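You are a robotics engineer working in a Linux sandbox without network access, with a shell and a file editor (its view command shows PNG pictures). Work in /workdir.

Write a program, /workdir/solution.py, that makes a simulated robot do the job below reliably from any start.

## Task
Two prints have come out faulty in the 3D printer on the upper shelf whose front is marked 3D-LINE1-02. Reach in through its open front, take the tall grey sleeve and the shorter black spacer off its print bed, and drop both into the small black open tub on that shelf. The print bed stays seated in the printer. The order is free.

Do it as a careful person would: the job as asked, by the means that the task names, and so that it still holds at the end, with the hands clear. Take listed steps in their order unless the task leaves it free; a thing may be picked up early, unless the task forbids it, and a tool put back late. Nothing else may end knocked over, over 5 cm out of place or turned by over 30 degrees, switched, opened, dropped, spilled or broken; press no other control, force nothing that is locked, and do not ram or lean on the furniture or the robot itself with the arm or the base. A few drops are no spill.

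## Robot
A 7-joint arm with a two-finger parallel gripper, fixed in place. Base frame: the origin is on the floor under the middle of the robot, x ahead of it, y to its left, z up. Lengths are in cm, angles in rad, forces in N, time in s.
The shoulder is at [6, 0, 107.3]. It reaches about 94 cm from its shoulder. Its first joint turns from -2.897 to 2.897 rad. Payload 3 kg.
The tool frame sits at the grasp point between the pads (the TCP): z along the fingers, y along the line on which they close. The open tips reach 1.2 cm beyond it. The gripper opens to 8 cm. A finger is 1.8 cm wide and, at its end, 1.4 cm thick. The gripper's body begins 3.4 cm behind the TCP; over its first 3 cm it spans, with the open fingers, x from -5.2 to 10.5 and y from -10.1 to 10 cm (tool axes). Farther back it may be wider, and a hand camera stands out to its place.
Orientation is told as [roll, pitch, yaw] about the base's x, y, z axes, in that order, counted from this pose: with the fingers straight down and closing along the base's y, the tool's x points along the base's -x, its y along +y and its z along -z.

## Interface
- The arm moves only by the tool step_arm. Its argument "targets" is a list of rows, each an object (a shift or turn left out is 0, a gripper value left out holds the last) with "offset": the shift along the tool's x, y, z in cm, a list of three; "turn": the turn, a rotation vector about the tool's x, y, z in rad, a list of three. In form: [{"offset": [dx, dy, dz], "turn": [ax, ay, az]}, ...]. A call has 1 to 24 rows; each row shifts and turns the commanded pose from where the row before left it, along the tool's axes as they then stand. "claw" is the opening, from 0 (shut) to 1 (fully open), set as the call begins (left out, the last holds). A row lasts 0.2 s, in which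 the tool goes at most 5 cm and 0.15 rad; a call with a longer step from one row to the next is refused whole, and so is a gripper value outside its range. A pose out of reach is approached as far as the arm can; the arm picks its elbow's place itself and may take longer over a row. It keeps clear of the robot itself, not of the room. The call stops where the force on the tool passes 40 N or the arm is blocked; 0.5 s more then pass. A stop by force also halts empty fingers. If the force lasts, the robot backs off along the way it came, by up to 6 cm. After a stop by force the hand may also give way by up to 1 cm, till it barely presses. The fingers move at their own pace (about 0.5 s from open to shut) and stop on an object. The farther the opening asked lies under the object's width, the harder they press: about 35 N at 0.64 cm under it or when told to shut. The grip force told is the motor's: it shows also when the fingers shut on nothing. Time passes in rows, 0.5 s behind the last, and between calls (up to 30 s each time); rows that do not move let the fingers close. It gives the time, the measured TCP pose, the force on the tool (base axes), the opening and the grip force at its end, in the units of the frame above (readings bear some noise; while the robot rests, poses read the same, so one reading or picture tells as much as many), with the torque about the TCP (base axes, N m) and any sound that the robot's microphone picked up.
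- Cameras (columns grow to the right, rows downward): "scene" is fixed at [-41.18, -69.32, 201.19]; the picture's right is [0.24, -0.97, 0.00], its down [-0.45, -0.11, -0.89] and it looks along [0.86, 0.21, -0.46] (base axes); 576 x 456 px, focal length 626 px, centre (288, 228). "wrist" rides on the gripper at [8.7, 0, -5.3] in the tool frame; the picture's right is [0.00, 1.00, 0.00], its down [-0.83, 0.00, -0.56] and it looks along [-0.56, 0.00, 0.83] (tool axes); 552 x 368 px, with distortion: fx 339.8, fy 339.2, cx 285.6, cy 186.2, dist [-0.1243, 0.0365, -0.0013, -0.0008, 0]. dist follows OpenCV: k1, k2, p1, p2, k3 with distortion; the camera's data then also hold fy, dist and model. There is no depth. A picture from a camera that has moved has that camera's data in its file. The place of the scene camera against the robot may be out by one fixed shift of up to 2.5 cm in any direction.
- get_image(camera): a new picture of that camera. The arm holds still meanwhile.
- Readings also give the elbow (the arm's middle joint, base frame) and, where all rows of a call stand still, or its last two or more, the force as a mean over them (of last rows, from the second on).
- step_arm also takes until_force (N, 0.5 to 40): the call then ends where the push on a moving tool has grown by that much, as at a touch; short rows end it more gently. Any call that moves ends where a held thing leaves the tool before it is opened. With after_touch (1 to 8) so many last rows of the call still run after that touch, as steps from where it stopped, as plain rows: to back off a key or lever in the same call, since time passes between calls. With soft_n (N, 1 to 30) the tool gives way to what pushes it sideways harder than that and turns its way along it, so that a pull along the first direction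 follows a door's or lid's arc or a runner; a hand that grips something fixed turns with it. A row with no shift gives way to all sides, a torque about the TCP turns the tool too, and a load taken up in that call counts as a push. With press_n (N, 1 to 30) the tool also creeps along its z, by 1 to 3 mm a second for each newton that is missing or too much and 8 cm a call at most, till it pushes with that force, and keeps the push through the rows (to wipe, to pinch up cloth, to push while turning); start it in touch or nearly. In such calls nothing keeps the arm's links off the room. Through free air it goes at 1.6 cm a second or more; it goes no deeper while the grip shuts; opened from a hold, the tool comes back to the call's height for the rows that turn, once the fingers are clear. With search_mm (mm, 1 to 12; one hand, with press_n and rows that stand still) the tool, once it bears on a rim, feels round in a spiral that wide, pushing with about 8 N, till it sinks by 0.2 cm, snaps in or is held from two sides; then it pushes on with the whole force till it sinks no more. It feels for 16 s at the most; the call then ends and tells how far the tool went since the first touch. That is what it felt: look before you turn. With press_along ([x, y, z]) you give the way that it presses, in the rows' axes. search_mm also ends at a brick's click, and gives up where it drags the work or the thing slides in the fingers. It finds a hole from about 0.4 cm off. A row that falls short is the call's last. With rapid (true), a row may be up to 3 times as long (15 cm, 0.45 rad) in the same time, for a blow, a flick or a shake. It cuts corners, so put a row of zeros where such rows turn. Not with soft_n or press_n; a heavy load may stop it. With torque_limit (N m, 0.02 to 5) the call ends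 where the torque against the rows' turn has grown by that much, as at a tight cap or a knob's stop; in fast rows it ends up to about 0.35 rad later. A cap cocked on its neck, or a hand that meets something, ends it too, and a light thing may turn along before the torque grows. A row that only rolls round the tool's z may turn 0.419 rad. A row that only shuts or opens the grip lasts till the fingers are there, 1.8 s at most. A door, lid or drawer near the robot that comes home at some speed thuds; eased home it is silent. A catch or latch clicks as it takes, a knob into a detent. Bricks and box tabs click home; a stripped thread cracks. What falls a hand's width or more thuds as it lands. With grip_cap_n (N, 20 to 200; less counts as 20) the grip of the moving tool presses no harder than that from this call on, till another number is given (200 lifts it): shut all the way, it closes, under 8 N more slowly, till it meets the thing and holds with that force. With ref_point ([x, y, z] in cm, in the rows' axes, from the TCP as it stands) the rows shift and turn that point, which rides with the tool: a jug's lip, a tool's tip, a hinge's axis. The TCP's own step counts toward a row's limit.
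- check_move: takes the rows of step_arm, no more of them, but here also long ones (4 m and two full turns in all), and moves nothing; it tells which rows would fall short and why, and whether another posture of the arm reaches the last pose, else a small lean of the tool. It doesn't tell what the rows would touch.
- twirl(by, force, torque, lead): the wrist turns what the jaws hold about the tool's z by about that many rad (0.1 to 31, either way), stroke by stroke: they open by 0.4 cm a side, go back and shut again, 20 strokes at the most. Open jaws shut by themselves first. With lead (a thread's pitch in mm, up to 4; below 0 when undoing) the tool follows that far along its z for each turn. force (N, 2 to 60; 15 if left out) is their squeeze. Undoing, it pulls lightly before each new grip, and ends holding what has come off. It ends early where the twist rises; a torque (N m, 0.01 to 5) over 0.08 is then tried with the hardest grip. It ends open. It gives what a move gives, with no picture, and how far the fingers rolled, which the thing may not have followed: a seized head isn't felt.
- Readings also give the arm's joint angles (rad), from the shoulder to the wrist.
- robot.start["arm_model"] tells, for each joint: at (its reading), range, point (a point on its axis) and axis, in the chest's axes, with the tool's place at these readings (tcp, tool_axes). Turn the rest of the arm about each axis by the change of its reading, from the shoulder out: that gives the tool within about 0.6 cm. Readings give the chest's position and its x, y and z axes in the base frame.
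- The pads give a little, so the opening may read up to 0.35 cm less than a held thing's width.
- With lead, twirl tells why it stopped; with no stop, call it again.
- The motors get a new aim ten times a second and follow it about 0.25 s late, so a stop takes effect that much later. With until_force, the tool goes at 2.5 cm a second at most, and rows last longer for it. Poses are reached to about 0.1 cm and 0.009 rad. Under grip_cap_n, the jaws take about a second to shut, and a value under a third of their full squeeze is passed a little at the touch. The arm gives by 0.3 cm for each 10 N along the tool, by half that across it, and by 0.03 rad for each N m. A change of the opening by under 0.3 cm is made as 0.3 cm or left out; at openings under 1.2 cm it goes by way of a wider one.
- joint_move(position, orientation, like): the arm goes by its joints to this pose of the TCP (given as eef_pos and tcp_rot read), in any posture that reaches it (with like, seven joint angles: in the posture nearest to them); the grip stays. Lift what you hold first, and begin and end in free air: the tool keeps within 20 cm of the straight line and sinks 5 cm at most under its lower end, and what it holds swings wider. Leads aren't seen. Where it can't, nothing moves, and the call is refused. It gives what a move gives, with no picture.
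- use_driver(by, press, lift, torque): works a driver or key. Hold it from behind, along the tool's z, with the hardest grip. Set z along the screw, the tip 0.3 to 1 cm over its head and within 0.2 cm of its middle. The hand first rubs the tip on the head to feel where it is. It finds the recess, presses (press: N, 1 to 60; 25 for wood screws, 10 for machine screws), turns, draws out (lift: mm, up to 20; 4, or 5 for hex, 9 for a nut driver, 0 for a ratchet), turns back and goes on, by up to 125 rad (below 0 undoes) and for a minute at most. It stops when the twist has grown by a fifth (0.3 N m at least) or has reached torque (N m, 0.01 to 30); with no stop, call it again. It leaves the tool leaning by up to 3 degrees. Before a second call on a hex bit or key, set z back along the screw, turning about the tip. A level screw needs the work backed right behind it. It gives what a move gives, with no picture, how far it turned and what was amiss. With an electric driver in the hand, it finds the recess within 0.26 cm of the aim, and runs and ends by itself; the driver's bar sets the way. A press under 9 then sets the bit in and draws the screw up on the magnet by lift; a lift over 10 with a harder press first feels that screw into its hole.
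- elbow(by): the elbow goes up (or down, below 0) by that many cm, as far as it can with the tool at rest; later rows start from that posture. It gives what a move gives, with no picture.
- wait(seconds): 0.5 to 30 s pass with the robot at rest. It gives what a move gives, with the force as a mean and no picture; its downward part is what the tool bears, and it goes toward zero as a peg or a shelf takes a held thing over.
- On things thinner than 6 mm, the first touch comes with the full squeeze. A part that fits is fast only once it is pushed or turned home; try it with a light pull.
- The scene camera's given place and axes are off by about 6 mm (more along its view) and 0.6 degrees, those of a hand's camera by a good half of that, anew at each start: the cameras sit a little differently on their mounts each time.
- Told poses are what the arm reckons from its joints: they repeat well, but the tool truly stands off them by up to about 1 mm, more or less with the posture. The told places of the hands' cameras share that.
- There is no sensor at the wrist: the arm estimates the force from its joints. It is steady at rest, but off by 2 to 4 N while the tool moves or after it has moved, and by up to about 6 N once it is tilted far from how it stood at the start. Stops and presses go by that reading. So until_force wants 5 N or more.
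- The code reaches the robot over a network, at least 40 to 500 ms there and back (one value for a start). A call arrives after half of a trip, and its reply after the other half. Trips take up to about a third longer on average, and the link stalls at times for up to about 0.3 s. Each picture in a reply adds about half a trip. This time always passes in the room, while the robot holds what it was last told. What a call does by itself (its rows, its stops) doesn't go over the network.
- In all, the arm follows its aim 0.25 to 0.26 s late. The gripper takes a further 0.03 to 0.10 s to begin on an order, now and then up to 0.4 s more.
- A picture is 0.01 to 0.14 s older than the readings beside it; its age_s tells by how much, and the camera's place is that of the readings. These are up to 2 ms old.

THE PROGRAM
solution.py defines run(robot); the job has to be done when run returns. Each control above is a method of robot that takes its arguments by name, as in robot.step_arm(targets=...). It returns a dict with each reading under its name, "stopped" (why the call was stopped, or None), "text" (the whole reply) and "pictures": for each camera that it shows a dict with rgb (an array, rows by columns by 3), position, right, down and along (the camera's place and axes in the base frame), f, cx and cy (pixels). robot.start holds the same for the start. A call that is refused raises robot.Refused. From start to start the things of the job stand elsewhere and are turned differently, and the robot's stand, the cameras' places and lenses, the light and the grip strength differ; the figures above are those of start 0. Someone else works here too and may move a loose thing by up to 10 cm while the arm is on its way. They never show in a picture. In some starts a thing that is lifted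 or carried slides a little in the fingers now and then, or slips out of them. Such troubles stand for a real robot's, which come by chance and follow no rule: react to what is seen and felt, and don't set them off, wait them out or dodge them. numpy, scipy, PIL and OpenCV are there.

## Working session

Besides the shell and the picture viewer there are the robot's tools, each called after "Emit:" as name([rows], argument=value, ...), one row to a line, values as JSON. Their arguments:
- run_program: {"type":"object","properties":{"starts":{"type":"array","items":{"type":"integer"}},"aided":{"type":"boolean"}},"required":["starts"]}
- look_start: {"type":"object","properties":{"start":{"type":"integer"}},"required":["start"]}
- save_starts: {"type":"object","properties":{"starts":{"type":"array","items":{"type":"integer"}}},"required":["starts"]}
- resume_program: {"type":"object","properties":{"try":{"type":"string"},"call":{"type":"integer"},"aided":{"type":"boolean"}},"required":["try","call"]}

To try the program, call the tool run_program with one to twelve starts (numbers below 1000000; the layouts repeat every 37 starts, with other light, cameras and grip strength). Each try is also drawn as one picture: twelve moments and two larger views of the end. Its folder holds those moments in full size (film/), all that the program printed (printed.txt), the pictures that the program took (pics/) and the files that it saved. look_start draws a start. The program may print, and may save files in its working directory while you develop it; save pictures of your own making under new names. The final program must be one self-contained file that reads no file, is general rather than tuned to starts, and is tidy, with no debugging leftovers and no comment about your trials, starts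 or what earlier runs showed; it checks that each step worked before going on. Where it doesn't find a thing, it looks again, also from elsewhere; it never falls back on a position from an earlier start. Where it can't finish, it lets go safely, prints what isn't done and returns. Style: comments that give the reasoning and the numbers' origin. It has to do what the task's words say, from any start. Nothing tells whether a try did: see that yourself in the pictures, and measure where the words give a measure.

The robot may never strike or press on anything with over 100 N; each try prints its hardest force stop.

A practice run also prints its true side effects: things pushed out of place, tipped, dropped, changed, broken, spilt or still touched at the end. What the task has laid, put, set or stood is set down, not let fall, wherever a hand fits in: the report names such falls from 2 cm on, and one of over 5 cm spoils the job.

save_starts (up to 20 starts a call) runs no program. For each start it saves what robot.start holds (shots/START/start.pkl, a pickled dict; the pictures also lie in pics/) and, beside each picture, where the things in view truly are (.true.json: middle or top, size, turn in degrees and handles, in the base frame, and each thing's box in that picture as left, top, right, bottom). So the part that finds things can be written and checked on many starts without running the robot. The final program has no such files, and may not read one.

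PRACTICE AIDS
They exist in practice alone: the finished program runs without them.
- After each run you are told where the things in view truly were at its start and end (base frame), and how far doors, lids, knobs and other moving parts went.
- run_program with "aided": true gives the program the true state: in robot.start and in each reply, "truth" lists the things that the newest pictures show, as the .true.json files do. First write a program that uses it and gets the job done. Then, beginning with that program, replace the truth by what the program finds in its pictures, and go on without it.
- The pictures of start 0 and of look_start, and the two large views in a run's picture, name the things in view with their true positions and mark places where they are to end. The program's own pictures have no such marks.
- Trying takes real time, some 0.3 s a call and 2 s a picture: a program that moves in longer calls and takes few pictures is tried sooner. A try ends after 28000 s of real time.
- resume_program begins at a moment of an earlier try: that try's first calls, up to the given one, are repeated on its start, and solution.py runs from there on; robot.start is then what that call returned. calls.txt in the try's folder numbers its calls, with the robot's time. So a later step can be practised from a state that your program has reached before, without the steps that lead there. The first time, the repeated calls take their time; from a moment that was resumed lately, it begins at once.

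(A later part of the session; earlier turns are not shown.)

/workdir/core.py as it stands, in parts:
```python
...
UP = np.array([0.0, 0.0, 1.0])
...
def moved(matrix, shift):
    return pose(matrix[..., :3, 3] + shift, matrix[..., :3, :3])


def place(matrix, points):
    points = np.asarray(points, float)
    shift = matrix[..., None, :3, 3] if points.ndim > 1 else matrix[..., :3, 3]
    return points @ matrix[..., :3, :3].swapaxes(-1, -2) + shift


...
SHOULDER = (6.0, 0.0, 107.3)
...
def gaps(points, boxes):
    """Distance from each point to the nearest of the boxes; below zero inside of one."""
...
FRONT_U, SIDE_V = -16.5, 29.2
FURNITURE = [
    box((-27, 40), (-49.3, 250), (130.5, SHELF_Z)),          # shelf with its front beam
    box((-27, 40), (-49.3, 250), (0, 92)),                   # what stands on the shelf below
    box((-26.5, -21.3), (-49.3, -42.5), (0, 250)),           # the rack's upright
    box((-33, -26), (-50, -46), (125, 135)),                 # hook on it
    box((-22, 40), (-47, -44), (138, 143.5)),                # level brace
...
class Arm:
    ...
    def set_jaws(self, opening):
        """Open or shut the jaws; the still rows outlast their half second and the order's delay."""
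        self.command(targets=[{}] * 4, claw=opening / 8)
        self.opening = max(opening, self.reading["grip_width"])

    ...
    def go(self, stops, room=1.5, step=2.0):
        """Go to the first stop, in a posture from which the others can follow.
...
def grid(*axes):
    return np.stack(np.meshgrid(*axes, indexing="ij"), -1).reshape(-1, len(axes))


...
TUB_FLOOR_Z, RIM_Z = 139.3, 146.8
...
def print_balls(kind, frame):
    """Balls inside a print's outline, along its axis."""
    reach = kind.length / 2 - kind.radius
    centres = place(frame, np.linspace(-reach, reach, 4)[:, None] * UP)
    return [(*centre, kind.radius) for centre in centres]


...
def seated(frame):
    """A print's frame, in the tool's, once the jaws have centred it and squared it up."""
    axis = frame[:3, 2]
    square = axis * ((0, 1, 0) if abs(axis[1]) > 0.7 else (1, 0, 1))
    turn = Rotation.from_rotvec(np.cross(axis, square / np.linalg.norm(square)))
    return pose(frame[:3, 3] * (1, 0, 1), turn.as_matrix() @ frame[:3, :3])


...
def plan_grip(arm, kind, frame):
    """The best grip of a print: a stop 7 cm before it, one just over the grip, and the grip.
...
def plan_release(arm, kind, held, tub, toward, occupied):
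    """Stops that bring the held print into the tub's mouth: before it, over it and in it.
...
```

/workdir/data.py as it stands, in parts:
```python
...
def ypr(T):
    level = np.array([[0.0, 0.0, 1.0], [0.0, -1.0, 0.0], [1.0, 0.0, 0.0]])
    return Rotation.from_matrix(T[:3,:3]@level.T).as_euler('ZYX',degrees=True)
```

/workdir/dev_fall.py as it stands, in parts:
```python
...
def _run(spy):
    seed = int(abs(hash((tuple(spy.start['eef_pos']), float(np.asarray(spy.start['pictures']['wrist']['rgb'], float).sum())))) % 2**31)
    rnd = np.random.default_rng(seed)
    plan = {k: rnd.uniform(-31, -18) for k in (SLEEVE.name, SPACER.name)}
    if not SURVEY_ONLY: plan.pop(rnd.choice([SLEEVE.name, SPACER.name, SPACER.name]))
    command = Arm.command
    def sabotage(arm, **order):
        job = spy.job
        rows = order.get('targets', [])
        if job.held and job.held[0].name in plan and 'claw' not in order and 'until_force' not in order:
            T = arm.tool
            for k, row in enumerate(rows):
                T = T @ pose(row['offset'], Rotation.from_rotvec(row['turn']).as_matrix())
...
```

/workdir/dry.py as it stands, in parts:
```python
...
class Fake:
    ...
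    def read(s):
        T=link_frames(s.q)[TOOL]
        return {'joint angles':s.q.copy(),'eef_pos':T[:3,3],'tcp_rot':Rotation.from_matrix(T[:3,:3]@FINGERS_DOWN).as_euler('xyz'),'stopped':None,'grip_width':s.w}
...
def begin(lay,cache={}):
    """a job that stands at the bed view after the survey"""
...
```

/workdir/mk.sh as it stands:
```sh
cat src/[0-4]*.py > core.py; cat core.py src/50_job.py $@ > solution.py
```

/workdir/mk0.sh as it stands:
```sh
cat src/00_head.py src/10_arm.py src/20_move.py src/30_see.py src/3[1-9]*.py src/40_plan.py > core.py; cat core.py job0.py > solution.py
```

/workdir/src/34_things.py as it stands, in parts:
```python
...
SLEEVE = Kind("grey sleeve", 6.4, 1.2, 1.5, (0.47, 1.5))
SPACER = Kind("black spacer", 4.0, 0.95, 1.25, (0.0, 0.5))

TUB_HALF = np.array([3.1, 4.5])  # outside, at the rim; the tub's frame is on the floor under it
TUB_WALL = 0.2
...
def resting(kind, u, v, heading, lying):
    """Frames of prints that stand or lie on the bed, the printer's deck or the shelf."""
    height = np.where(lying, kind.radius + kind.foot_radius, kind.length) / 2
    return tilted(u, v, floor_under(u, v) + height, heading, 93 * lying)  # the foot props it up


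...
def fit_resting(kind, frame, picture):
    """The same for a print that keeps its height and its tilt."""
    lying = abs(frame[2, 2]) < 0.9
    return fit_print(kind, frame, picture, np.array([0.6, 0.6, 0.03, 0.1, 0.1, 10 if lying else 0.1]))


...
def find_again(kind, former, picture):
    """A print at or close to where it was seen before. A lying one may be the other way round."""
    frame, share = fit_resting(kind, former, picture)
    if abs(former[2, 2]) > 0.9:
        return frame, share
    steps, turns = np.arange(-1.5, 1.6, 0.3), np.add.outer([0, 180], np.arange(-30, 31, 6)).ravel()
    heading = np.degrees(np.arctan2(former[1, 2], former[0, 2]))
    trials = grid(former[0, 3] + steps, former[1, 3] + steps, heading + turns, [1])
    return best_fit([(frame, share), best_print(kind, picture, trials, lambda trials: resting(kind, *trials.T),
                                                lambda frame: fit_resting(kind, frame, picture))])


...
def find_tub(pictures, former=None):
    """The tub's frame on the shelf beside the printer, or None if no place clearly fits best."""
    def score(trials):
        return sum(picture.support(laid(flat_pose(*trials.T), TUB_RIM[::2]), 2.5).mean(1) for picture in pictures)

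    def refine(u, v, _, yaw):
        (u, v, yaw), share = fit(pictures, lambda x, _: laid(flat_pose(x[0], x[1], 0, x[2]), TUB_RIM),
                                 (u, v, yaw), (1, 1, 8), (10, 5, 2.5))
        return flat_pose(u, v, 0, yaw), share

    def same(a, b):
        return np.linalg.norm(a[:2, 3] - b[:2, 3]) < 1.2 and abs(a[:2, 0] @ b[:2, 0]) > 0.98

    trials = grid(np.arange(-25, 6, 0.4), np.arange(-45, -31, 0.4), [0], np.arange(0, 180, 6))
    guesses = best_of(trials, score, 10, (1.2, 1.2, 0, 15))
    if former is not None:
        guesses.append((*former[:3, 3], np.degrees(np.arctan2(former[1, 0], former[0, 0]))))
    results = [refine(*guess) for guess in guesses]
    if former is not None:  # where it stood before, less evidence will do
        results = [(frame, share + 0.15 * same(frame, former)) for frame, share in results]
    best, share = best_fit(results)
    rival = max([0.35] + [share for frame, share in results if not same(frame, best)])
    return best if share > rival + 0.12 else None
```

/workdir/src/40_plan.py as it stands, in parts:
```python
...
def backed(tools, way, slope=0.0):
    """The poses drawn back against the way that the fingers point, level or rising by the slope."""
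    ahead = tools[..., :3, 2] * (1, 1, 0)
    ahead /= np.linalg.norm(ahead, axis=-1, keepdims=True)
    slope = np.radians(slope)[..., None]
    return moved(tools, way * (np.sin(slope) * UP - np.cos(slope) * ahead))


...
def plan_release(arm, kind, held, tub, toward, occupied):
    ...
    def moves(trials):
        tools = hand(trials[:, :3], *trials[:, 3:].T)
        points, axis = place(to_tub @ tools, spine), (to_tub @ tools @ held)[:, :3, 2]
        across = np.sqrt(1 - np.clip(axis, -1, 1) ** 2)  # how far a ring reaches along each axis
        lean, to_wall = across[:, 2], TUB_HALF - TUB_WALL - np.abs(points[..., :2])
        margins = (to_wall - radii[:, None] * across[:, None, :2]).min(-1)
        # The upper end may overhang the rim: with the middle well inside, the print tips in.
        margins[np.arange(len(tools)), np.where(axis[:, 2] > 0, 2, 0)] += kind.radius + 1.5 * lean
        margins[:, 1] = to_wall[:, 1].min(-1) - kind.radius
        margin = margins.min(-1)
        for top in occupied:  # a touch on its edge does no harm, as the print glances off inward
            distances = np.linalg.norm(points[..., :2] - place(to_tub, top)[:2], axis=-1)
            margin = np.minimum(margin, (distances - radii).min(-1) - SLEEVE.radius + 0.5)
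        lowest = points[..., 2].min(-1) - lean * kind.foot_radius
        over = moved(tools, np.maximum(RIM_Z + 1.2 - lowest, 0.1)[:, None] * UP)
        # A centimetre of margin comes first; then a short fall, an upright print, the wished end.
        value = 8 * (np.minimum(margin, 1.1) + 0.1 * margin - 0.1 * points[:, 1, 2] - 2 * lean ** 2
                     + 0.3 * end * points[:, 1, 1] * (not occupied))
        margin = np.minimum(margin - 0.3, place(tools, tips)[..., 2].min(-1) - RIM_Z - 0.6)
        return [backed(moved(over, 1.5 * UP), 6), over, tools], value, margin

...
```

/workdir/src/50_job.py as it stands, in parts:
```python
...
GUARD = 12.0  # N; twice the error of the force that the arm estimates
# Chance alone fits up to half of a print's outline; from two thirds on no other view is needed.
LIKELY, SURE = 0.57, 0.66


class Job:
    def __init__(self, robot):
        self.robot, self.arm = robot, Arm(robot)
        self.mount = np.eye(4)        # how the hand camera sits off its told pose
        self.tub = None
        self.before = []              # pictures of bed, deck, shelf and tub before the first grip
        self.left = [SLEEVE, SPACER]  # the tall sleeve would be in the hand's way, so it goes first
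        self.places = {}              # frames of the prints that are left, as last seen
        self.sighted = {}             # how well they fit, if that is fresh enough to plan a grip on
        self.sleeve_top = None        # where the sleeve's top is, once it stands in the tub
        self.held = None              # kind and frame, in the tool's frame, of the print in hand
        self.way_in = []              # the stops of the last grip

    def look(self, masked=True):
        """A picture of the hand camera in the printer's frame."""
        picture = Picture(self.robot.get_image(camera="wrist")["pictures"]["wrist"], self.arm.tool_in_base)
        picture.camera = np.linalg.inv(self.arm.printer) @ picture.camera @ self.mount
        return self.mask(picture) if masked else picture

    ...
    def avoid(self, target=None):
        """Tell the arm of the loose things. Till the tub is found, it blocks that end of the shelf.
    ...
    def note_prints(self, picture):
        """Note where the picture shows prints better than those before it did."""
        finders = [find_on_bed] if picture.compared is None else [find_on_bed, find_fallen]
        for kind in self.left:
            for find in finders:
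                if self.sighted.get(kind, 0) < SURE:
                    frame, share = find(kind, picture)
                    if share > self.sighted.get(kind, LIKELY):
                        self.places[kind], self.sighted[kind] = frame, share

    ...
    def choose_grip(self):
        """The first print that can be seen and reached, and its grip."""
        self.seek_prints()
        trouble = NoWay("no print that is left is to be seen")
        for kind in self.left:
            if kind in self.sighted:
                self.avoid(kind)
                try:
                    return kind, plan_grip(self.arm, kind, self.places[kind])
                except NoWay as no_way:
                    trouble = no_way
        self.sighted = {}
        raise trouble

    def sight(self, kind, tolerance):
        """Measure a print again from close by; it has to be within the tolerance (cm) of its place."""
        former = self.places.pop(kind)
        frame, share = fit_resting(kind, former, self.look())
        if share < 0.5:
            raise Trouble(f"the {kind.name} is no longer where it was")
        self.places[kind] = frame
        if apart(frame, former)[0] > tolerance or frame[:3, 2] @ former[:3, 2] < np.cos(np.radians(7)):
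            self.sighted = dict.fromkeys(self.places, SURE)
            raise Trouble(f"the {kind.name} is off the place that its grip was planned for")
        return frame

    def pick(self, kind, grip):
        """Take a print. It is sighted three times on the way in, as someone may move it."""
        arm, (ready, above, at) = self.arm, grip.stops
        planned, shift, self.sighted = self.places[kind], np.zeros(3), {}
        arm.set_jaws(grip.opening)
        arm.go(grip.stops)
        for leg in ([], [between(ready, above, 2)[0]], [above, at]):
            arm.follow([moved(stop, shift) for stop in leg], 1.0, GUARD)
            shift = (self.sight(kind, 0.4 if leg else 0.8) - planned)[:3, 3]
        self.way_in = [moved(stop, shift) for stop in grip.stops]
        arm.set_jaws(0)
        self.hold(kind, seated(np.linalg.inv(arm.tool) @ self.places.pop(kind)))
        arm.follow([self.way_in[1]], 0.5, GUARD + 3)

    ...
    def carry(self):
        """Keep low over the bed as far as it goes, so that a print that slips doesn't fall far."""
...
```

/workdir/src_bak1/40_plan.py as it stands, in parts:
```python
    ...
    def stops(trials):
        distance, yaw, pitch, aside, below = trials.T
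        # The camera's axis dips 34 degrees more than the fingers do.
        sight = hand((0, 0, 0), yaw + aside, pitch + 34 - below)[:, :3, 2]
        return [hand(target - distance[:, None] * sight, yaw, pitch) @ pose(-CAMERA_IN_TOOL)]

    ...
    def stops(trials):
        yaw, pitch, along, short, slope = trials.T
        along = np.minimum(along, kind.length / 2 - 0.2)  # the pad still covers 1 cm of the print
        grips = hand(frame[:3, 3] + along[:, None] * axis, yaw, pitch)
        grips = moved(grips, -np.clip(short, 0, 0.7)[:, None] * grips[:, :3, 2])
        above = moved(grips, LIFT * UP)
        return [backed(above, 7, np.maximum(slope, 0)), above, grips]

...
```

View /workdir/view/s.png

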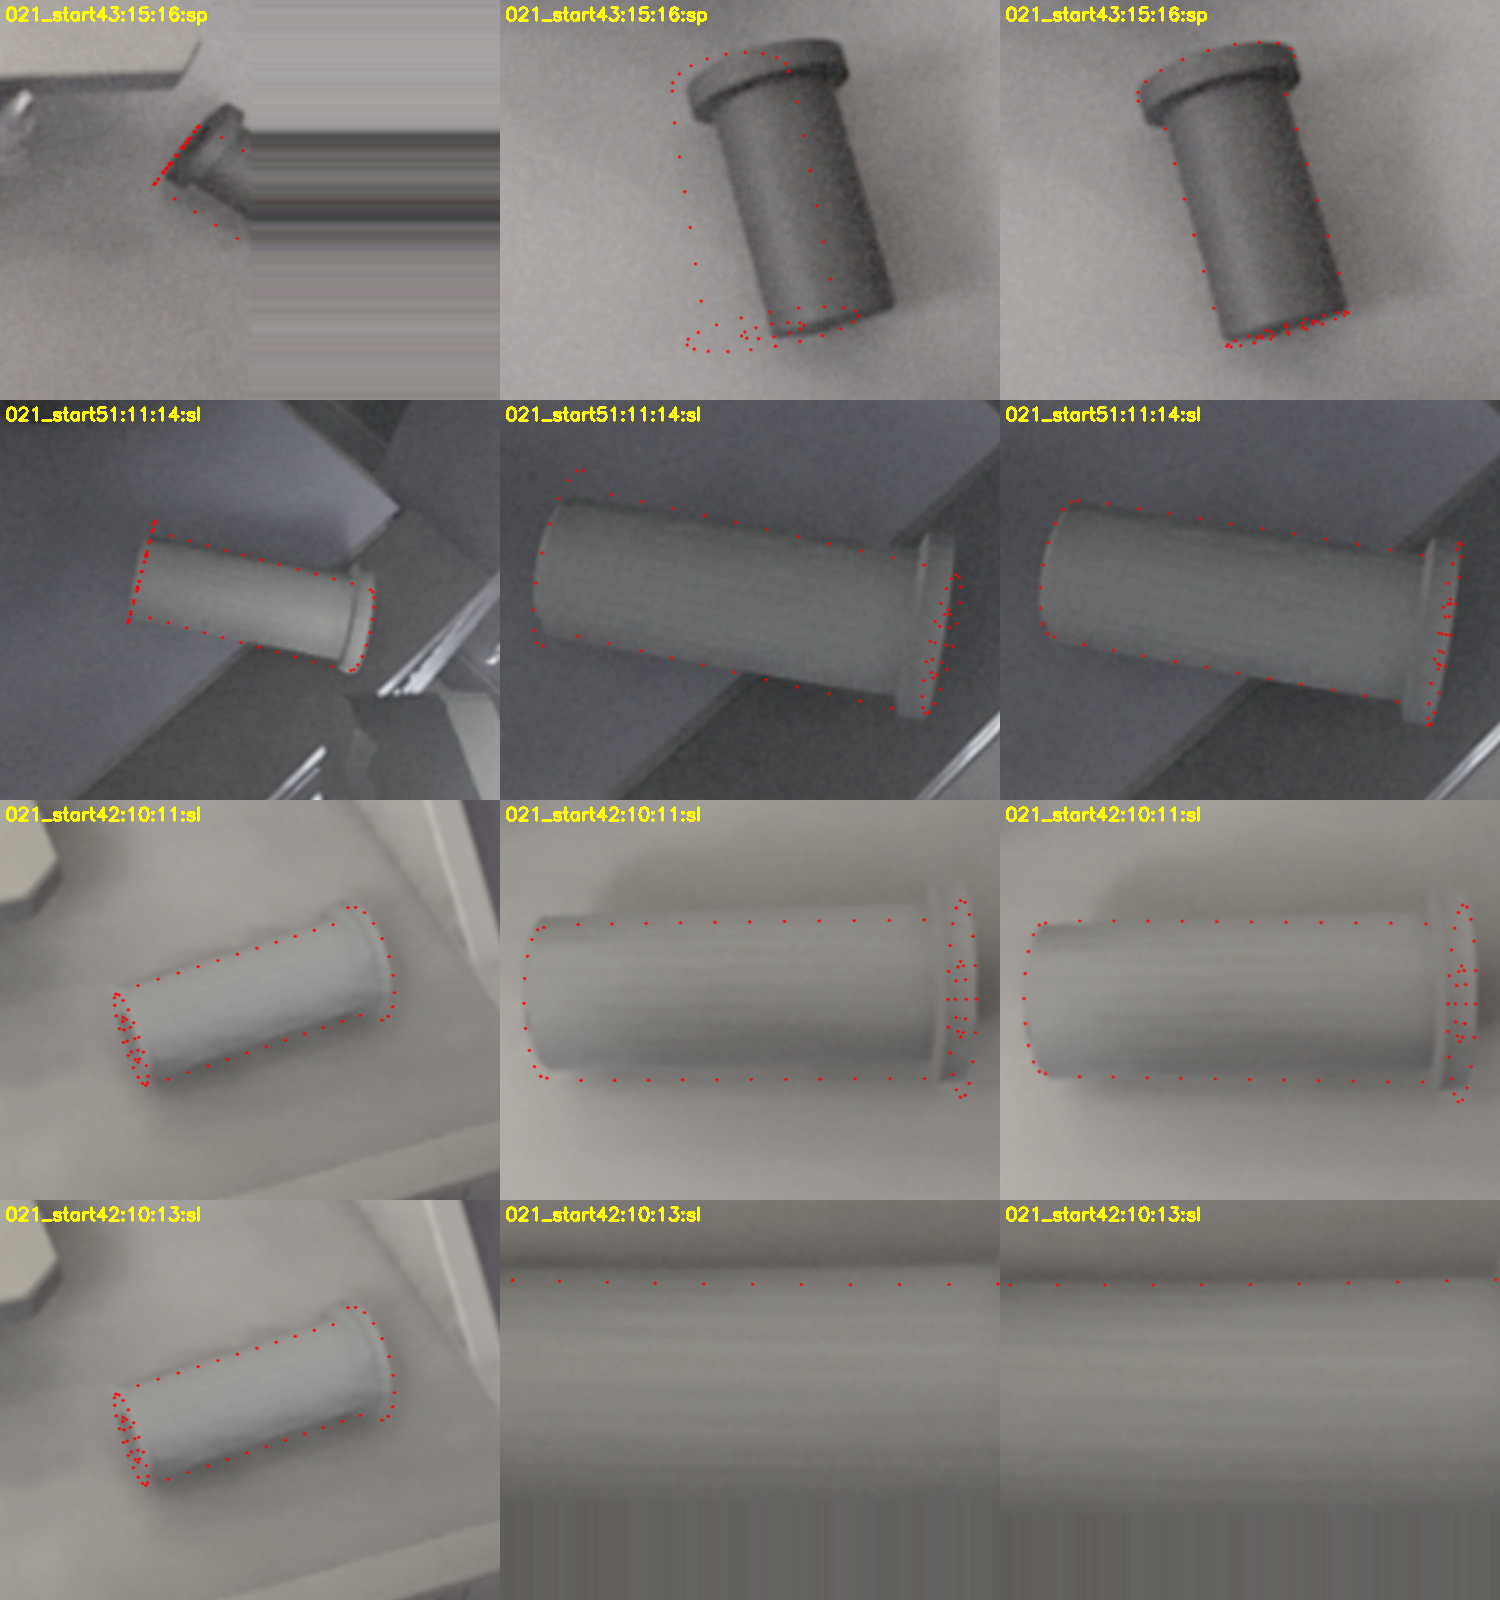

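```bash
cd /workdir && export OMP_NUM_THREADS=1; python - <<'E'
def sub(f,a,b):
    s=open(f).read();assert s.count(a)==1,(f,a,s.count(a));open(f,'w').write(s.replace(a,b))
sub('src/34_things.py','''    if abs(former[2, 2]) > 0.9:
        return frame, share
''','''    if abs(former[2, 2]) > 0.9 or share > SURE:
        return frame, share
''')
sub('src/34_things.py','''TUB_HALF = np''','''# Chance alone fits up to half of a print's outline; from two thirds on no other view is needed.
LIKELY, SURE = 0.57, 0.66

TUB_HALF = np''')
sub('src/50_job.py','''# Chance alone fits up to half of a print's outline; from two thirds on no other view is needed.
LIKELY, SURE = 0.57, 0.66
''','')
sub('src/50_job.py','fit_resting(kind, former, self.look())','find_again(kind, former, self.look())')
sub('src/50_job.py','''frame[:3, 2] @ former[:3, 2] < np.cos(np.radians(7))''','''abs(frame[:3, 2] @ former[:3, 2]) < np.cos(np.radians(10))''')
sub('src/50_job.py','''        """The first print that can be seen and reached, and its grip."""''','''        """The first print that can be seen and reached, and its grip. After three tries at one
        print, the other has its turn."""''')
sub('src/50_job.py','''        for kind in self.left:
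            if kind in self.sighted:
''','''        for kind in sorted(self.left, key=lambda kind: self.tries.count(kind) // 3):
            if kind in self.sighted:
''')
sub('src/50_job.py','''        self.places = {}              # frames''','''        self.tries = []               # the prints that the hand has gone for so far
        self.places = {}              # frames''')
sub('src/50_job.py','''        arm.set_jaws(grip.opening)
''','''        self.tries.append(kind)
        arm.set_jaws(grip.opening)
''')
sub('src/34_things.py','''    trials = grid(np.arange(-25, 6, 0.4), np.arange(-45, -31, 0.4), [0], np.arange(0, 180, 6))
''','''    trials = grid(np.arange(-25, 6, 0.4), np.arange(-45, -24, 0.4), [0], np.arange(0, 180, 6))
    trials = trials[(trials[:, 1] < -SIDE_V - 2) | (trials[:, 0] < FRONT_U - 2)]
''')
E
sh mk.sh devlog.py; cat > t55.py <<'E'
from dry import *
def cases(n,seed,R):
    rnd=np.random.default_rng(seed);out=[]
    while len(out)<n:
        kind=rnd.integers(2);u,v,h=rnd.uniform(*R[0]),rnd.uniform(*R[1]),rnd.uniform(0,360)
        K=(SLEEVE,SPACER)[kind];f=resting(K,u,v,h,1)
        b=np.array(print_balls(K,f))
        if (gaps(b[:,:3],FURNITURE)-b[:,3]).min()<0:continue
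        out.append((int(rnd.integers(37)),int(kind),u,v,h))
    return out
def one(c):
    lay,kind,u,v,h=c;kind=(S.SLEEVE,S.SPACER)[kind]
    job,r=begin(lay);arm=job.arm;job.left=[kind];job.places={kind:resting(kind,u,v,h,1)};job.avoid(kind)
    s=f"{lay} {kind.name[:4]} {u:.1f} {v:.1f} z{job.places[kind][2,3]:.0f} h{(h+90)%180-90:.0f}"
    try:
        g=S.plan_grip(arm,kind,job.places[kind]);s+=f" | care{arm.care} o{g.opening:.1f} {ypr(g.stops[2]).round()[:2]}"
        job.sight=lambda k,t:job.places[k]
        held=S.seated(np.linalg.inv(g.stops[2])@job.places[kind]);r.width=(kind.length if abs(held[1,2])>.7 else 2*kind.radius)-.1
        job.pick(kind,g);job.carry();job.avoid()
        outward=job.tub[:3,3]-place(np.linalg.inv(arm.printer),SHOULDER)
        st=S.plan_release(arm,kind,job.held[1],job.tub,-outward,[]);arm.go(st,room=.8)
        P=np.linalg.inv(job.tub)@st[2]@job.held[1]
        s+=f" | care{arm.care} {ypr(st[2]).round()} {P[:3,3].round(1)} ax{P[:3,2].round(2)} elb{getattr(r,'elbows',0)}"
    except S.Trouble as t: s+=f' FAIL {t}'
    return s
if __name__=='__main__':
    R=dict(deck=((-14,-6),(-26,-12)),bed=((-7.5,-3),(-16,8)),shelf=((-25,-18),(-36,-8)))[sys.argv[2]]
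    for o in Pool(2).imap(one,cases(int(sys.argv[1]),0,R)):print(o,flush=True)
E
time python t55.py 30 deck
```

```text
23 blac -11.8 -25.4 z146 h6 | care1.0 o5.5 [ 0. 46.] | care1.0 [-17.  11.  -8.] [  0.6   1.7 149.6] ax[ 0.84 -0.13  0.52] elb0
0 blac -7.1 -25.5 z146 h83 FAIL the arm has no room to grip the black spacer
0 grey -10.6 -25.6 z146 h45 | care1.0 o6.0 [15. 33.] | care1.0 [-36.  28. -20.] [  1.2   0.9 148.9] ax[-0.42 -0.91 -0.02] elb0
36 grey -6.2 -16.4 z150 h54 | care1.0 o8.0 [-34.  35.] | care1.0 [-62.  28. -13.] [  0.6  -1.8 151.2] ax[ 0.27 -0.94  0.2 ] elb0
25 blac -10.9 -24.1 z146 h80 | care1.0 o7.6 [-11.  43.] | care1.0 [-55.  32.  27.] [  0.9   2.3 149.7] ax[-0.91 -0.14 -0.38] elb0
19 blac -11.5 -19.2 z146 h-40 | care1.0 o5.5 [-25.  59.] | care1.0 [-67.  19.  10.] [  0.8  -2.2 149.9] ax[ 0.79 -0.18  0.58] elb0
34 grey -11.1 -18.0 z146 h-64 | care1.0 o8.0 [17. 39.] | care1.0 [-44.  31.   9.] [  1.1   2.4 149.1] ax[0.99 0.07 0.13] elb0
21 blac -11.3 -20.5 z146 h-40 | care1.0 o5.5 [-22.  44.] | care1.0 [-46.  22. -12.] [  0.6   1.5 149.2] ax[ 0.93 -0.2   0.3 ] elb0
8 grey -9.0 -24.8 z146 h-60 | care0.4 o6.0 [-30.  53.] | care1.0 [-47.  24. -10.] [  1.2   2.5 150.1] ax[0.9  0.08 0.42] elb0
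33 blac -11.3 -23.9 z146 h-18 | care1.0 o5.5 [-18.  43.] | care1.0 [-44.  16.   7.] [ -0.3   1.  149.2] ax[-0.23  0.84 -0.49] elb0
36 blac -12.2 -25.3 z146 h-34 | care1.0 o5.5 [-30.  43.] | care1.0 [-57.  28.  13.] [  0.3  -2.  148.6] ax[-0.95 -0.09 -0.3 ] elb0
33 grey -13.3 -17.9 z146 h-72 | care1.0 o6.0 [-42.  56.] | care1.0 [-41.  14.  -8.] [  0.6   0.3 150.1] ax[-0.37  0.6  -0.71] elb0
23 blac -12.4 -12.8 z146 h-49 | care1.0 o5.5 [-19.  44.] | care1.0 [-13.   9.  -3.] [  0.6   2.  149.7] ax[-0.77  0.14 -0.62] elb0
35 grey -10.0 -20.0 z146 h43 | care1.0 o6.0 [16. 40.] | care1.0 [-68.  27.   8.] [ -1.1   1.5 148.6] ax[ 0.91  0.32 -0.26] elb0
2 blac -10.0 -18.6 z146 h-77 | care1.0 o7.6 [17. 44.] | care1.0 [-34.  35.  21.] [  0.6   2.  149.3] ax[-0.75 -0.6  -0.29] elb0
30 grey -13.9 -13.9 z146 h-7 | care1.0 o6.0 [-7. 45.] | care1.0 [-68.  32.  12.] [  0.4  -0.4 148.7] ax[ 0.18 -0.97  0.16] elb0
14 blac -12.8 -12.4 z146 h-40 | care1.0 o5.5 [-25.  42.] | care1.0 [-41.  43.   1.] [ -0.2   2.2 148.3] ax[ 0.29 -0.95 -0.06] elb0
5 blac -10.2 -22.7 z146 h-71 | care1.0 o5.6 [11. 57.] | care1.0 [-38.  27.  33.] [  0.8   1.4 150. ] ax[-0.74  0.46 -0.48] elb0
5 blac -11.9 -18.5 z146 h-21 | care1.0 o5.5 [-18.  42.] | care1.0 [-44.  21.   5.] [ -0.2   1.  149.6] ax[ 0.41  0.82 -0.41] elb0
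18 blac -13.7 -15.8 z146 h41 | care1.0 o5.5 [34. 41.] | care1.0 [-41.  16.  -5.] [  0.7   1.4 150.5] ax[-0.73  0.49 -0.47] elb0
32 blac -13.5 -21.2 z146 h-25 | care1.0 o5.5 [-23.  42.] | care1.0 [-64.  23.  10.] [ -0.7   0.9 148.4] ax[-0.04  0.93 -0.37] elb0
7 blac -9.5 -22.4 z146 h87 | care1.0 o5.6 [-1. 44.] | care1.0 [-77.  26. -35.] [ -0.5   2.2 150.2] ax[ 0.67 -0.53 -0.51] elb0
29 blac -12.2 -24.3 z146 h-76 FAIL the arm has no room to grip the black spacer
8 grey -6.3 -20.8 z146 h19 | care1.0 o6.0 [27. 49.] | care1.0 [-44.  26.  -6.] [  1.2   2.5 149.5] ax[-0.9  -0.11 -0.43] elb0
1 blac -7.2 -24.0 z146 h-34 | care0.4 o3.5 [-14.  52.] | care1.0 [-27.  25.  -5.] [  0.6   2.2 149. ] ax[-0.86 -0.06 -0.5 ] elb0
31 blac -13.7 -14.5 z146 h-30 | care1.0 o5.5 [-27.  42.] | care1.0 [-52.  23.  -2.] [  0.5   2.1 148.8] ax[-0.93  0.02 -0.37] elb0
9 blac -13.9 -20.9 z146 h28 | care1.0 o5.5 [18. 41.] | care1.0 [-57.  40. -10.] [  0.5   2.4 148.7] ax[-0.73 -0.68 -0.04] elb0
29 blac -11.8 -16.2 z146 h-20 | care1.0 o5.5 [-8. 46.] | care1.0 [-63.  23.  -2.] [  0.8  -2.2 148.5] ax[ 0.92 -0.23  0.33] elb0
15 grey -7.1 -25.2 z146 h-43 | care0.4 o6.0 [-21.  53.] | care1.0 [-33.  19.   1.] [  0.5  -0.2 149.5] ax[-0.12  0.79 -0.6 ] elb0
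11 grey -11.8 -13.9 z146 h-43 | care1.0 o6.0 [-18.  45.] | care1.0 [-72.  40.  -4.] [  1.   -2.  148.6] ax[1.   0.03 0.03] elb0
real	3m1.231s
user	5m38.786s
sys	0m10.336s
```

```bash
cd /workdir && export OMP_NUM_THREADS=1; python - <<'E'
s=open('src/40_plan.py').read()
a=s.index('        margins = (to_wall - radii');b=s.index('        return [backed(moved(over')
s=s[:a]+'''        margins = (to_wall - radii[:, None] * across[:, None, :2]).min(-1)
        for top in occupied:  # a touch on its edge does no harm, as the print glances off inward
            distances = np.linalg.norm(points[..., :2] - place(to_tub, top)[:2], axis=-1)
            margins = np.minimum(margins, distances - radii - SLEEVE.radius + 0.5)
        lowest = points[..., 2].min(-1) - lean * kind.foot_radius
        over = moved(tools, np.maximum(RIM_Z + 1.2 - lowest, 0.1)[:, None] * UP)
        # A centimetre of margin comes first; then a short fall, an upright print, the wished end.
        value = 8 * (np.minimum(margins.min(-1), 1.1) + 0.1 * margins.min(-1) - 0.1 * points[:, 1, 2]
                     - 2 * lean ** 2 + 0.3 * end * points[:, 1, 1] * (not occupied))
        # If need be, the upper end overhangs the rim: with the rest well inside, the print tips in.
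        margins[np.arange(len(tools)), np.where(axis[:, 2] > 0, 2, 0)] += 2.5 * lean
        margin = np.minimum(margins.min(-1) - 0.3 - 0.4 * lean,
                            place(tools, tips)[..., 2].min(-1) - RIM_Z - 0.6)
'''+s[b:]
open('src/40_plan.py','w').write(s)
E
sh mk.sh devlog.py; sed -n '/^def plan_release/,$p' src/40_plan.py; python t55.py 16 deck;python t55.py 14 bed; python t55.py 14 shelf
```

```text
def plan_release(arm, kind, held, tub, toward, occupied):
    """Stops that bring the held print into the tub's mouth: before it, over it and in it.

    The print goes to the end that lies toward the given direction, and keeps off the occupied
    places, which are the tops of prints that stand in the tub.
    """
    spine = place(held, np.array([-0.5, 0, 0.5])[:, None] * kind.length * UP)  # foot, middle, top
    radii = np.array([kind.foot_radius, kind.radius, kind.radius])
    end, to_tub = np.sign(tub[:3, 1] @ toward), np.linalg.inv(tub)
    # The opened fingers are as wide as the mouth and would wedge in it, so their tips stay over it.
    opening = min(arm.opening + LET_GO, 8)
    tips = grid([-0.9, 0.9], np.array([-1, 1]) * (opening / 2 + 1.4), [1.2])

    def moves(trials):
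        tools = hand(trials[:, :3], *trials[:, 3:].T)
        points, axis = place(to_tub @ tools, spine), (to_tub @ tools @ held)[:, :3, 2]
        across = np.sqrt(1 - np.clip(axis, -1, 1) ** 2)  # how far a ring reaches along each axis
        lean, to_wall = across[:, 2], TUB_HALF - TUB_WALL - np.abs(points[..., :2])
        margins = (to_wall - radii[:, None] * across[:, None, :2]).min(-1)
        for top in occupied:  # a touch on its edge does no harm, as the print glances off inward
            distances = np.linalg.norm(points[..., :2] - place(to_tub, top)[:2], axis=-1)
            margins = np.minimum(margins, distances - radii - SLEEVE.radius + 0.5)
        lowest = points[..., 2].min(-1) - lean * kind.foot_radius
        over = moved(tools, np.maximum(RIM_Z + 1.2 - lowest, 0.1)[:, None] * UP)
        # A centimetre of margin comes first; then a short fall, an upright print, the wished end.
        value = 8 * (np.minimum(margins.min(-1), 1.1) + 0.1 * margins.min(-1) - 0.1 * points[:, 1, 2]
                     - 2 * lean ** 2 + 0.3 * end * points[:, 1, 1] * (not occupied))
        # If need be, the upper end overhangs the rim: with the rest well inside, the print tips in.
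        margins[np.arange(len(tools)), np.where(axis[:, 2] > 0, 2, 0)] += 2.5 * lean
        margin = np.minimum(margins.min(-1) - 0.3 - 0.4 * lean,
                            place(tools, tips)[..., 2].min(-1) - RIM_Z - 0.6)
        return [backed(moved(over, 1.5 * UP), 6), over, tools], value, margin

    families = [Family(moves, (*place(tub, (0, y, RIM_Z + 3)), yaw, 28, 0), (1, 1, 1, 12, 8, 8), opening)
                for y, yaw in ((-end, -50), (end, -35), (end, -65))]
    return arm.choose(families, 0.8, "get over the tub").stops
23 blac -11.8 -25.4 z146 h6 | care1.0 o5.5 [ 0. 46.] | care1.0 [-60.  22.  13.] [  0.1   0.8 149.2] ax[ 0.35 -0.87  0.34] elb0
0 blac -7.1 -25.5 z146 h83 FAIL the arm has no room to grip the black spacer
0 grey -10.6 -25.6 z146 h45 | care1.0 o6.0 [15. 33.] | care1.0 [-41.  28. -18.] [  0.6   1.4 149.1] ax[-0.5  -0.86 -0.  ] elb0
36 grey -6.2 -16.4 z150 h54 | care1.0 o8.0 [-34.  35.] | care1.0 [-55.  30.  31.] [ -0.2  -0.1 150.6] ax[ 0.   -0.89 -0.45] elb0
25 blac -10.9 -24.1 z146 h80 | care1.0 o7.6 [-11.  43.] | care1.0 [-76.  26.  21.] [ -0.1   2.3 149.6] ax[-0.94  0.11 -0.33] elb0
19 blac -11.5 -19.2 z146 h-40 | care1.0 o5.5 [-25.  59.] | care1.0 [-60.  19.   0.] [  0.1  -2.3 150.2] ax[0.8  0.05 0.6 ] elb0
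34 grey -11.1 -18.0 z146 h-64 | care1.0 o8.0 [17. 39.] | care1.0 [-49.  31.   1.] [  1.1   2.3 148.5] ax[1.   0.07 0.02] elb0
21 blac -11.3 -20.5 z146 h-40 | care1.0 o5.5 [-22.  44.] | care1.0 [-41.  24. -12.] [  0.    2.1 149.2] ax[ 0.95 -0.13  0.28] elb0
8 grey -9.0 -24.8 z146 h-60 | care0.4 o6.0 [-30.  53.] | care1.0 [-48.  27.  -5.] [  1.2   2.2 149.3] ax[0.92 0.01 0.39] elb0
33 blac -11.3 -23.9 z146 h-18 | care1.0 o5.5 [-18.  43.] | care1.0 [-43.  15.   4.] [ -0.1   1.  149.5] ax[-0.28  0.81 -0.51] elb0
36 blac -12.2 -25.3 z146 h-34 | care1.0 o5.5 [-30.  43.] | care1.0 [-59.  25.  10.] [ -0.   -2.4 149.3] ax[-0.93 -0.08 -0.36] elb0
33 grey -13.3 -17.9 z146 h-72 | care1.0 o6.0 [-42.  56.] | care1.0 [-42.  13.   8.] [ -0.2   0.2 150.1] ax[-0.14  0.69 -0.71] elb0
23 blac -12.4 -12.8 z146 h-49 | care1.0 o5.5 [-19.  44.] | care1.0 [-32.  14.   1.] [ -0.1   1.8 149.1] ax[-0.7   0.45 -0.55] elb0
35 grey -10.0 -20.0 z146 h43 | care1.0 o6.0 [16. 40.] | care1.0 [-72.  31.  10.] [ -1.1   1.5 149. ] ax[ 0.95  0.24 -0.2 ] elb0
2 blac -10.0 -18.6 z146 h-77 | care1.0 o7.6 [17. 44.] | care1.0 [-37.  38. -34.] [ -0.4   1.1 150. ] ax[-0.3  -0.85  0.44] elb0
30 grey -13.9 -13.9 z146 h-7 | care1.0 o6.0 [-7. 45.] | care1.0 [-66.  33.  30.] [ -0.4  -0.  149.5] ax[ 0.02 -1.    0.07] elb0
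23 blac -6.3 -15.0 z150 h6 | care1.0 o5.5 [ 3. 36.] | care1.0 [-63.  24.  16.] [  0.1   0.8 148.9] ax[ 0.35 -0.93  0.13] elb0
30 grey -3.4 -1.4 z150 h83 | care1.0 o8.0 [-6. 35.] | care1.0 [-41.  22.  16.] [  1.    2.4 149.6] ax[-0.74 -0.62 -0.26] elb0
20 blac -3.3 3.6 z150 h1 | care1.0 o5.5 [ 4. 36.] | care1.0 [-79.  21.   9.] [  0.2   0.9 148.9] ax[ 0.28 -0.94  0.2 ] elb0
31 grey -7.3 1.5 z150 h63 | care1.0 o8.0 [-23.  40.] | care1.0 [-60.  31.   8.] [  0.1   0.1 148.8] ax[0.24 0.96 0.11] elb0
31 grey -5.1 -8.8 z150 h-28 | care1.0 o6.0 [-23.  36.] | care1.0 [-61.  34. -20.] [  1.    2.5 150.2] ax[-1.   -0.02 -0.06] elb0
1 grey -6.9 0.1 z150 h53 | care1.0 o8.0 [-35.  36.] | care1.0 [-34.  30.  -7.] [ -0.5  -0.  148.7] ax[-0.06 -0.99  0.1 ] elb0
22 grey -5.8 7.9 z150 h-7 | care1.0 o6.0 [-5. 37.] | care1.0 [-40.  37.  -6.] [ -0.8  -2.  148.5] ax[ 0.66  0.74 -0.06] elb0
25 grey -4.6 0.5 z150 h-40 | care1.0 o6.0 [-26.  35.] | care1.0 [-70.  37.  12.] [ -0.4   0.  148.7] ax[-0.03  1.   -0.01] elb0
4 blac -4.3 -3.4 z150 h-68 | care1.0 o7.6 [17. 36.] | care1.0 [-62.  27. -24.] [  0.    0.9 150.4] ax[ 0.34  0.87 -0.36] elb0
17 grey -3.5 6.4 z150 h-51 | care1.0 o6.0 [-21.  34.] | care1.0 [-74.  15.  19.] [  0.5  -1.4 151.5] ax[-0.53  0.78 -0.34] elb0
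21 blac -6.1 -1.7 z150 h-58 | care1.0 o7.6 [30. 36.] | care1.0 [-62.  32. -47.] [ -0.1   0.6 151.1] ax[ 0.1   0.78 -0.62] elb0
14 blac -3.5 -10.5 z150 h44 | care1.0 o5.5 [25. 34.] | care1.0 [-45.  28.   5.] [ -0.2   1.  148.6] ax[-0.2   0.97 -0.16] elb0
3 grey -3.8 2.9 z150 h86 | care1.0 o8.0 [-3. 36.] | care1.0 [-36.  21.   1.] [  0.9   2.  148.6] ax[ 1.   -0.01  0.02] elb0
32 blac -7.2 -7.9 z150 h54 | care1.0 o7.6 [-35.  35.] | care1.0 [-56.  27.  16.] [  0.1   2.1 149. ] ax[0.95 0.18 0.24] elb0
23 blac -23.1 -34.9 z140 h6 | care1.0 o5.5 [-13.  33.] | care1.0 [-55.  34.  19.] [  0.1   1.  148.8] ax[ 0.46 -0.88 -0.1 ] elb0
30 grey -18.6 -19.0 z140 h83 | care1.0 o8.0 [-3. 47.] | care1.0 [-38.  25.  12.] [  0.8   2.2 149. ] ax[-0.71 -0.68 -0.19] elb0
31 blac -19.0 -35.1 z140 h83 FAIL the arm has no room to grip the black spacer
17 grey -19.0 -20.8 z140 h-72 | care1.0 o8.0 [ 8. 52.] | care1.0 [-57.  30. -26.] [  0.2   0.1 150. ] ax[ 0.19  0.9  -0.39] elb0
19 grey -24.8 -32.5 z140 h61 FAIL the arm has no room to grip the grey sleeve
29 blac -20.7 -25.3 z140 h-1 | care1.0 o5.5 [-3. 42.] | care1.0 [-59.  25.  -2.] [  0.1  -2.3 148.5] ax[ 0.96 -0.16  0.24] elb0
26 blac -20.2 -17.8 z140 h68 | care1.0 o7.6 [-19.  44.] | care1.0 [-42.  32.  40.] [ -0.2   1.1 150.4] ax[-0.37  0.75 -0.55] elb0
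13 grey -24.1 -15.8 z140 h9 | care1.0 o6.0 [ 7. 44.] | care1.0 [-27.  14. -23.] [ -0.1  -0.1 150.3] ax[-0.34 -0.8  -0.49] elb0
19 grey -21.6 -11.1 z140 h-24 | care1.0 o6.0 [-35.  44.] | care1.0 [-57.  38.  11.] [  1.   -1.9 149.2] ax[ 1.   -0.01  0.04] elb0
18 grey -21.0 -27.0 z140 h34 | care1.0 o6.0 [19. 42.] | care1.0 [-77.  18.  13.] [  0.2   0.1 149.4] ax[-0.1   0.9  -0.43] elb0
26 grey -22.3 -11.1 z140 h82 | care1.0 o8.0 [-8. 44.] | care1.0 [-57.  25.  -1.] [ -0.6   1.6 149.7] ax[ 0.58 -0.82 -0.02] elb0
11 blac -24.4 -12.7 z140 h-77 | care1.0 o7.6 [12. 43.] | care1.0 [-66.  20.  34.] [ -0.3  -0.9 150.2] ax[-0.11 -0.84 -0.52] elb0
21 grey -18.9 -34.4 z140 h-59 | care1.0 o6.0 [-29.  34.] | care1.0 [-76.  18.  38.] [ -0.2  -0.1 152.3] ax[-0.27  0.94 -0.2 ] elb0
28 grey -21.8 -13.7 z140 h83 | care1.0 o8.0 [-7. 44.] | care1.0 [-66.  31.   6.] [ -0.4   0.  148.6] ax[-0.09  0.99  0.09] elb0
```

```bash
cd /workdir && sed -i 's/plan = {k: rnd.uniform(-31, -18) for k in (SLEEVE.name, SPACER.name)}/plan = {SLEEVE.name: rnd.uniform(-30, -12), SPACER.name: rnd.uniform(-28, -4)}/; s/\[SLEEVE.name, SPACER.name, SPACER.name\]/[SLEEVE.name, SPACER.name]/' dev_fall.py && sh mk.sh devlog.py dev_fall.py
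```

```text
(no output)
```

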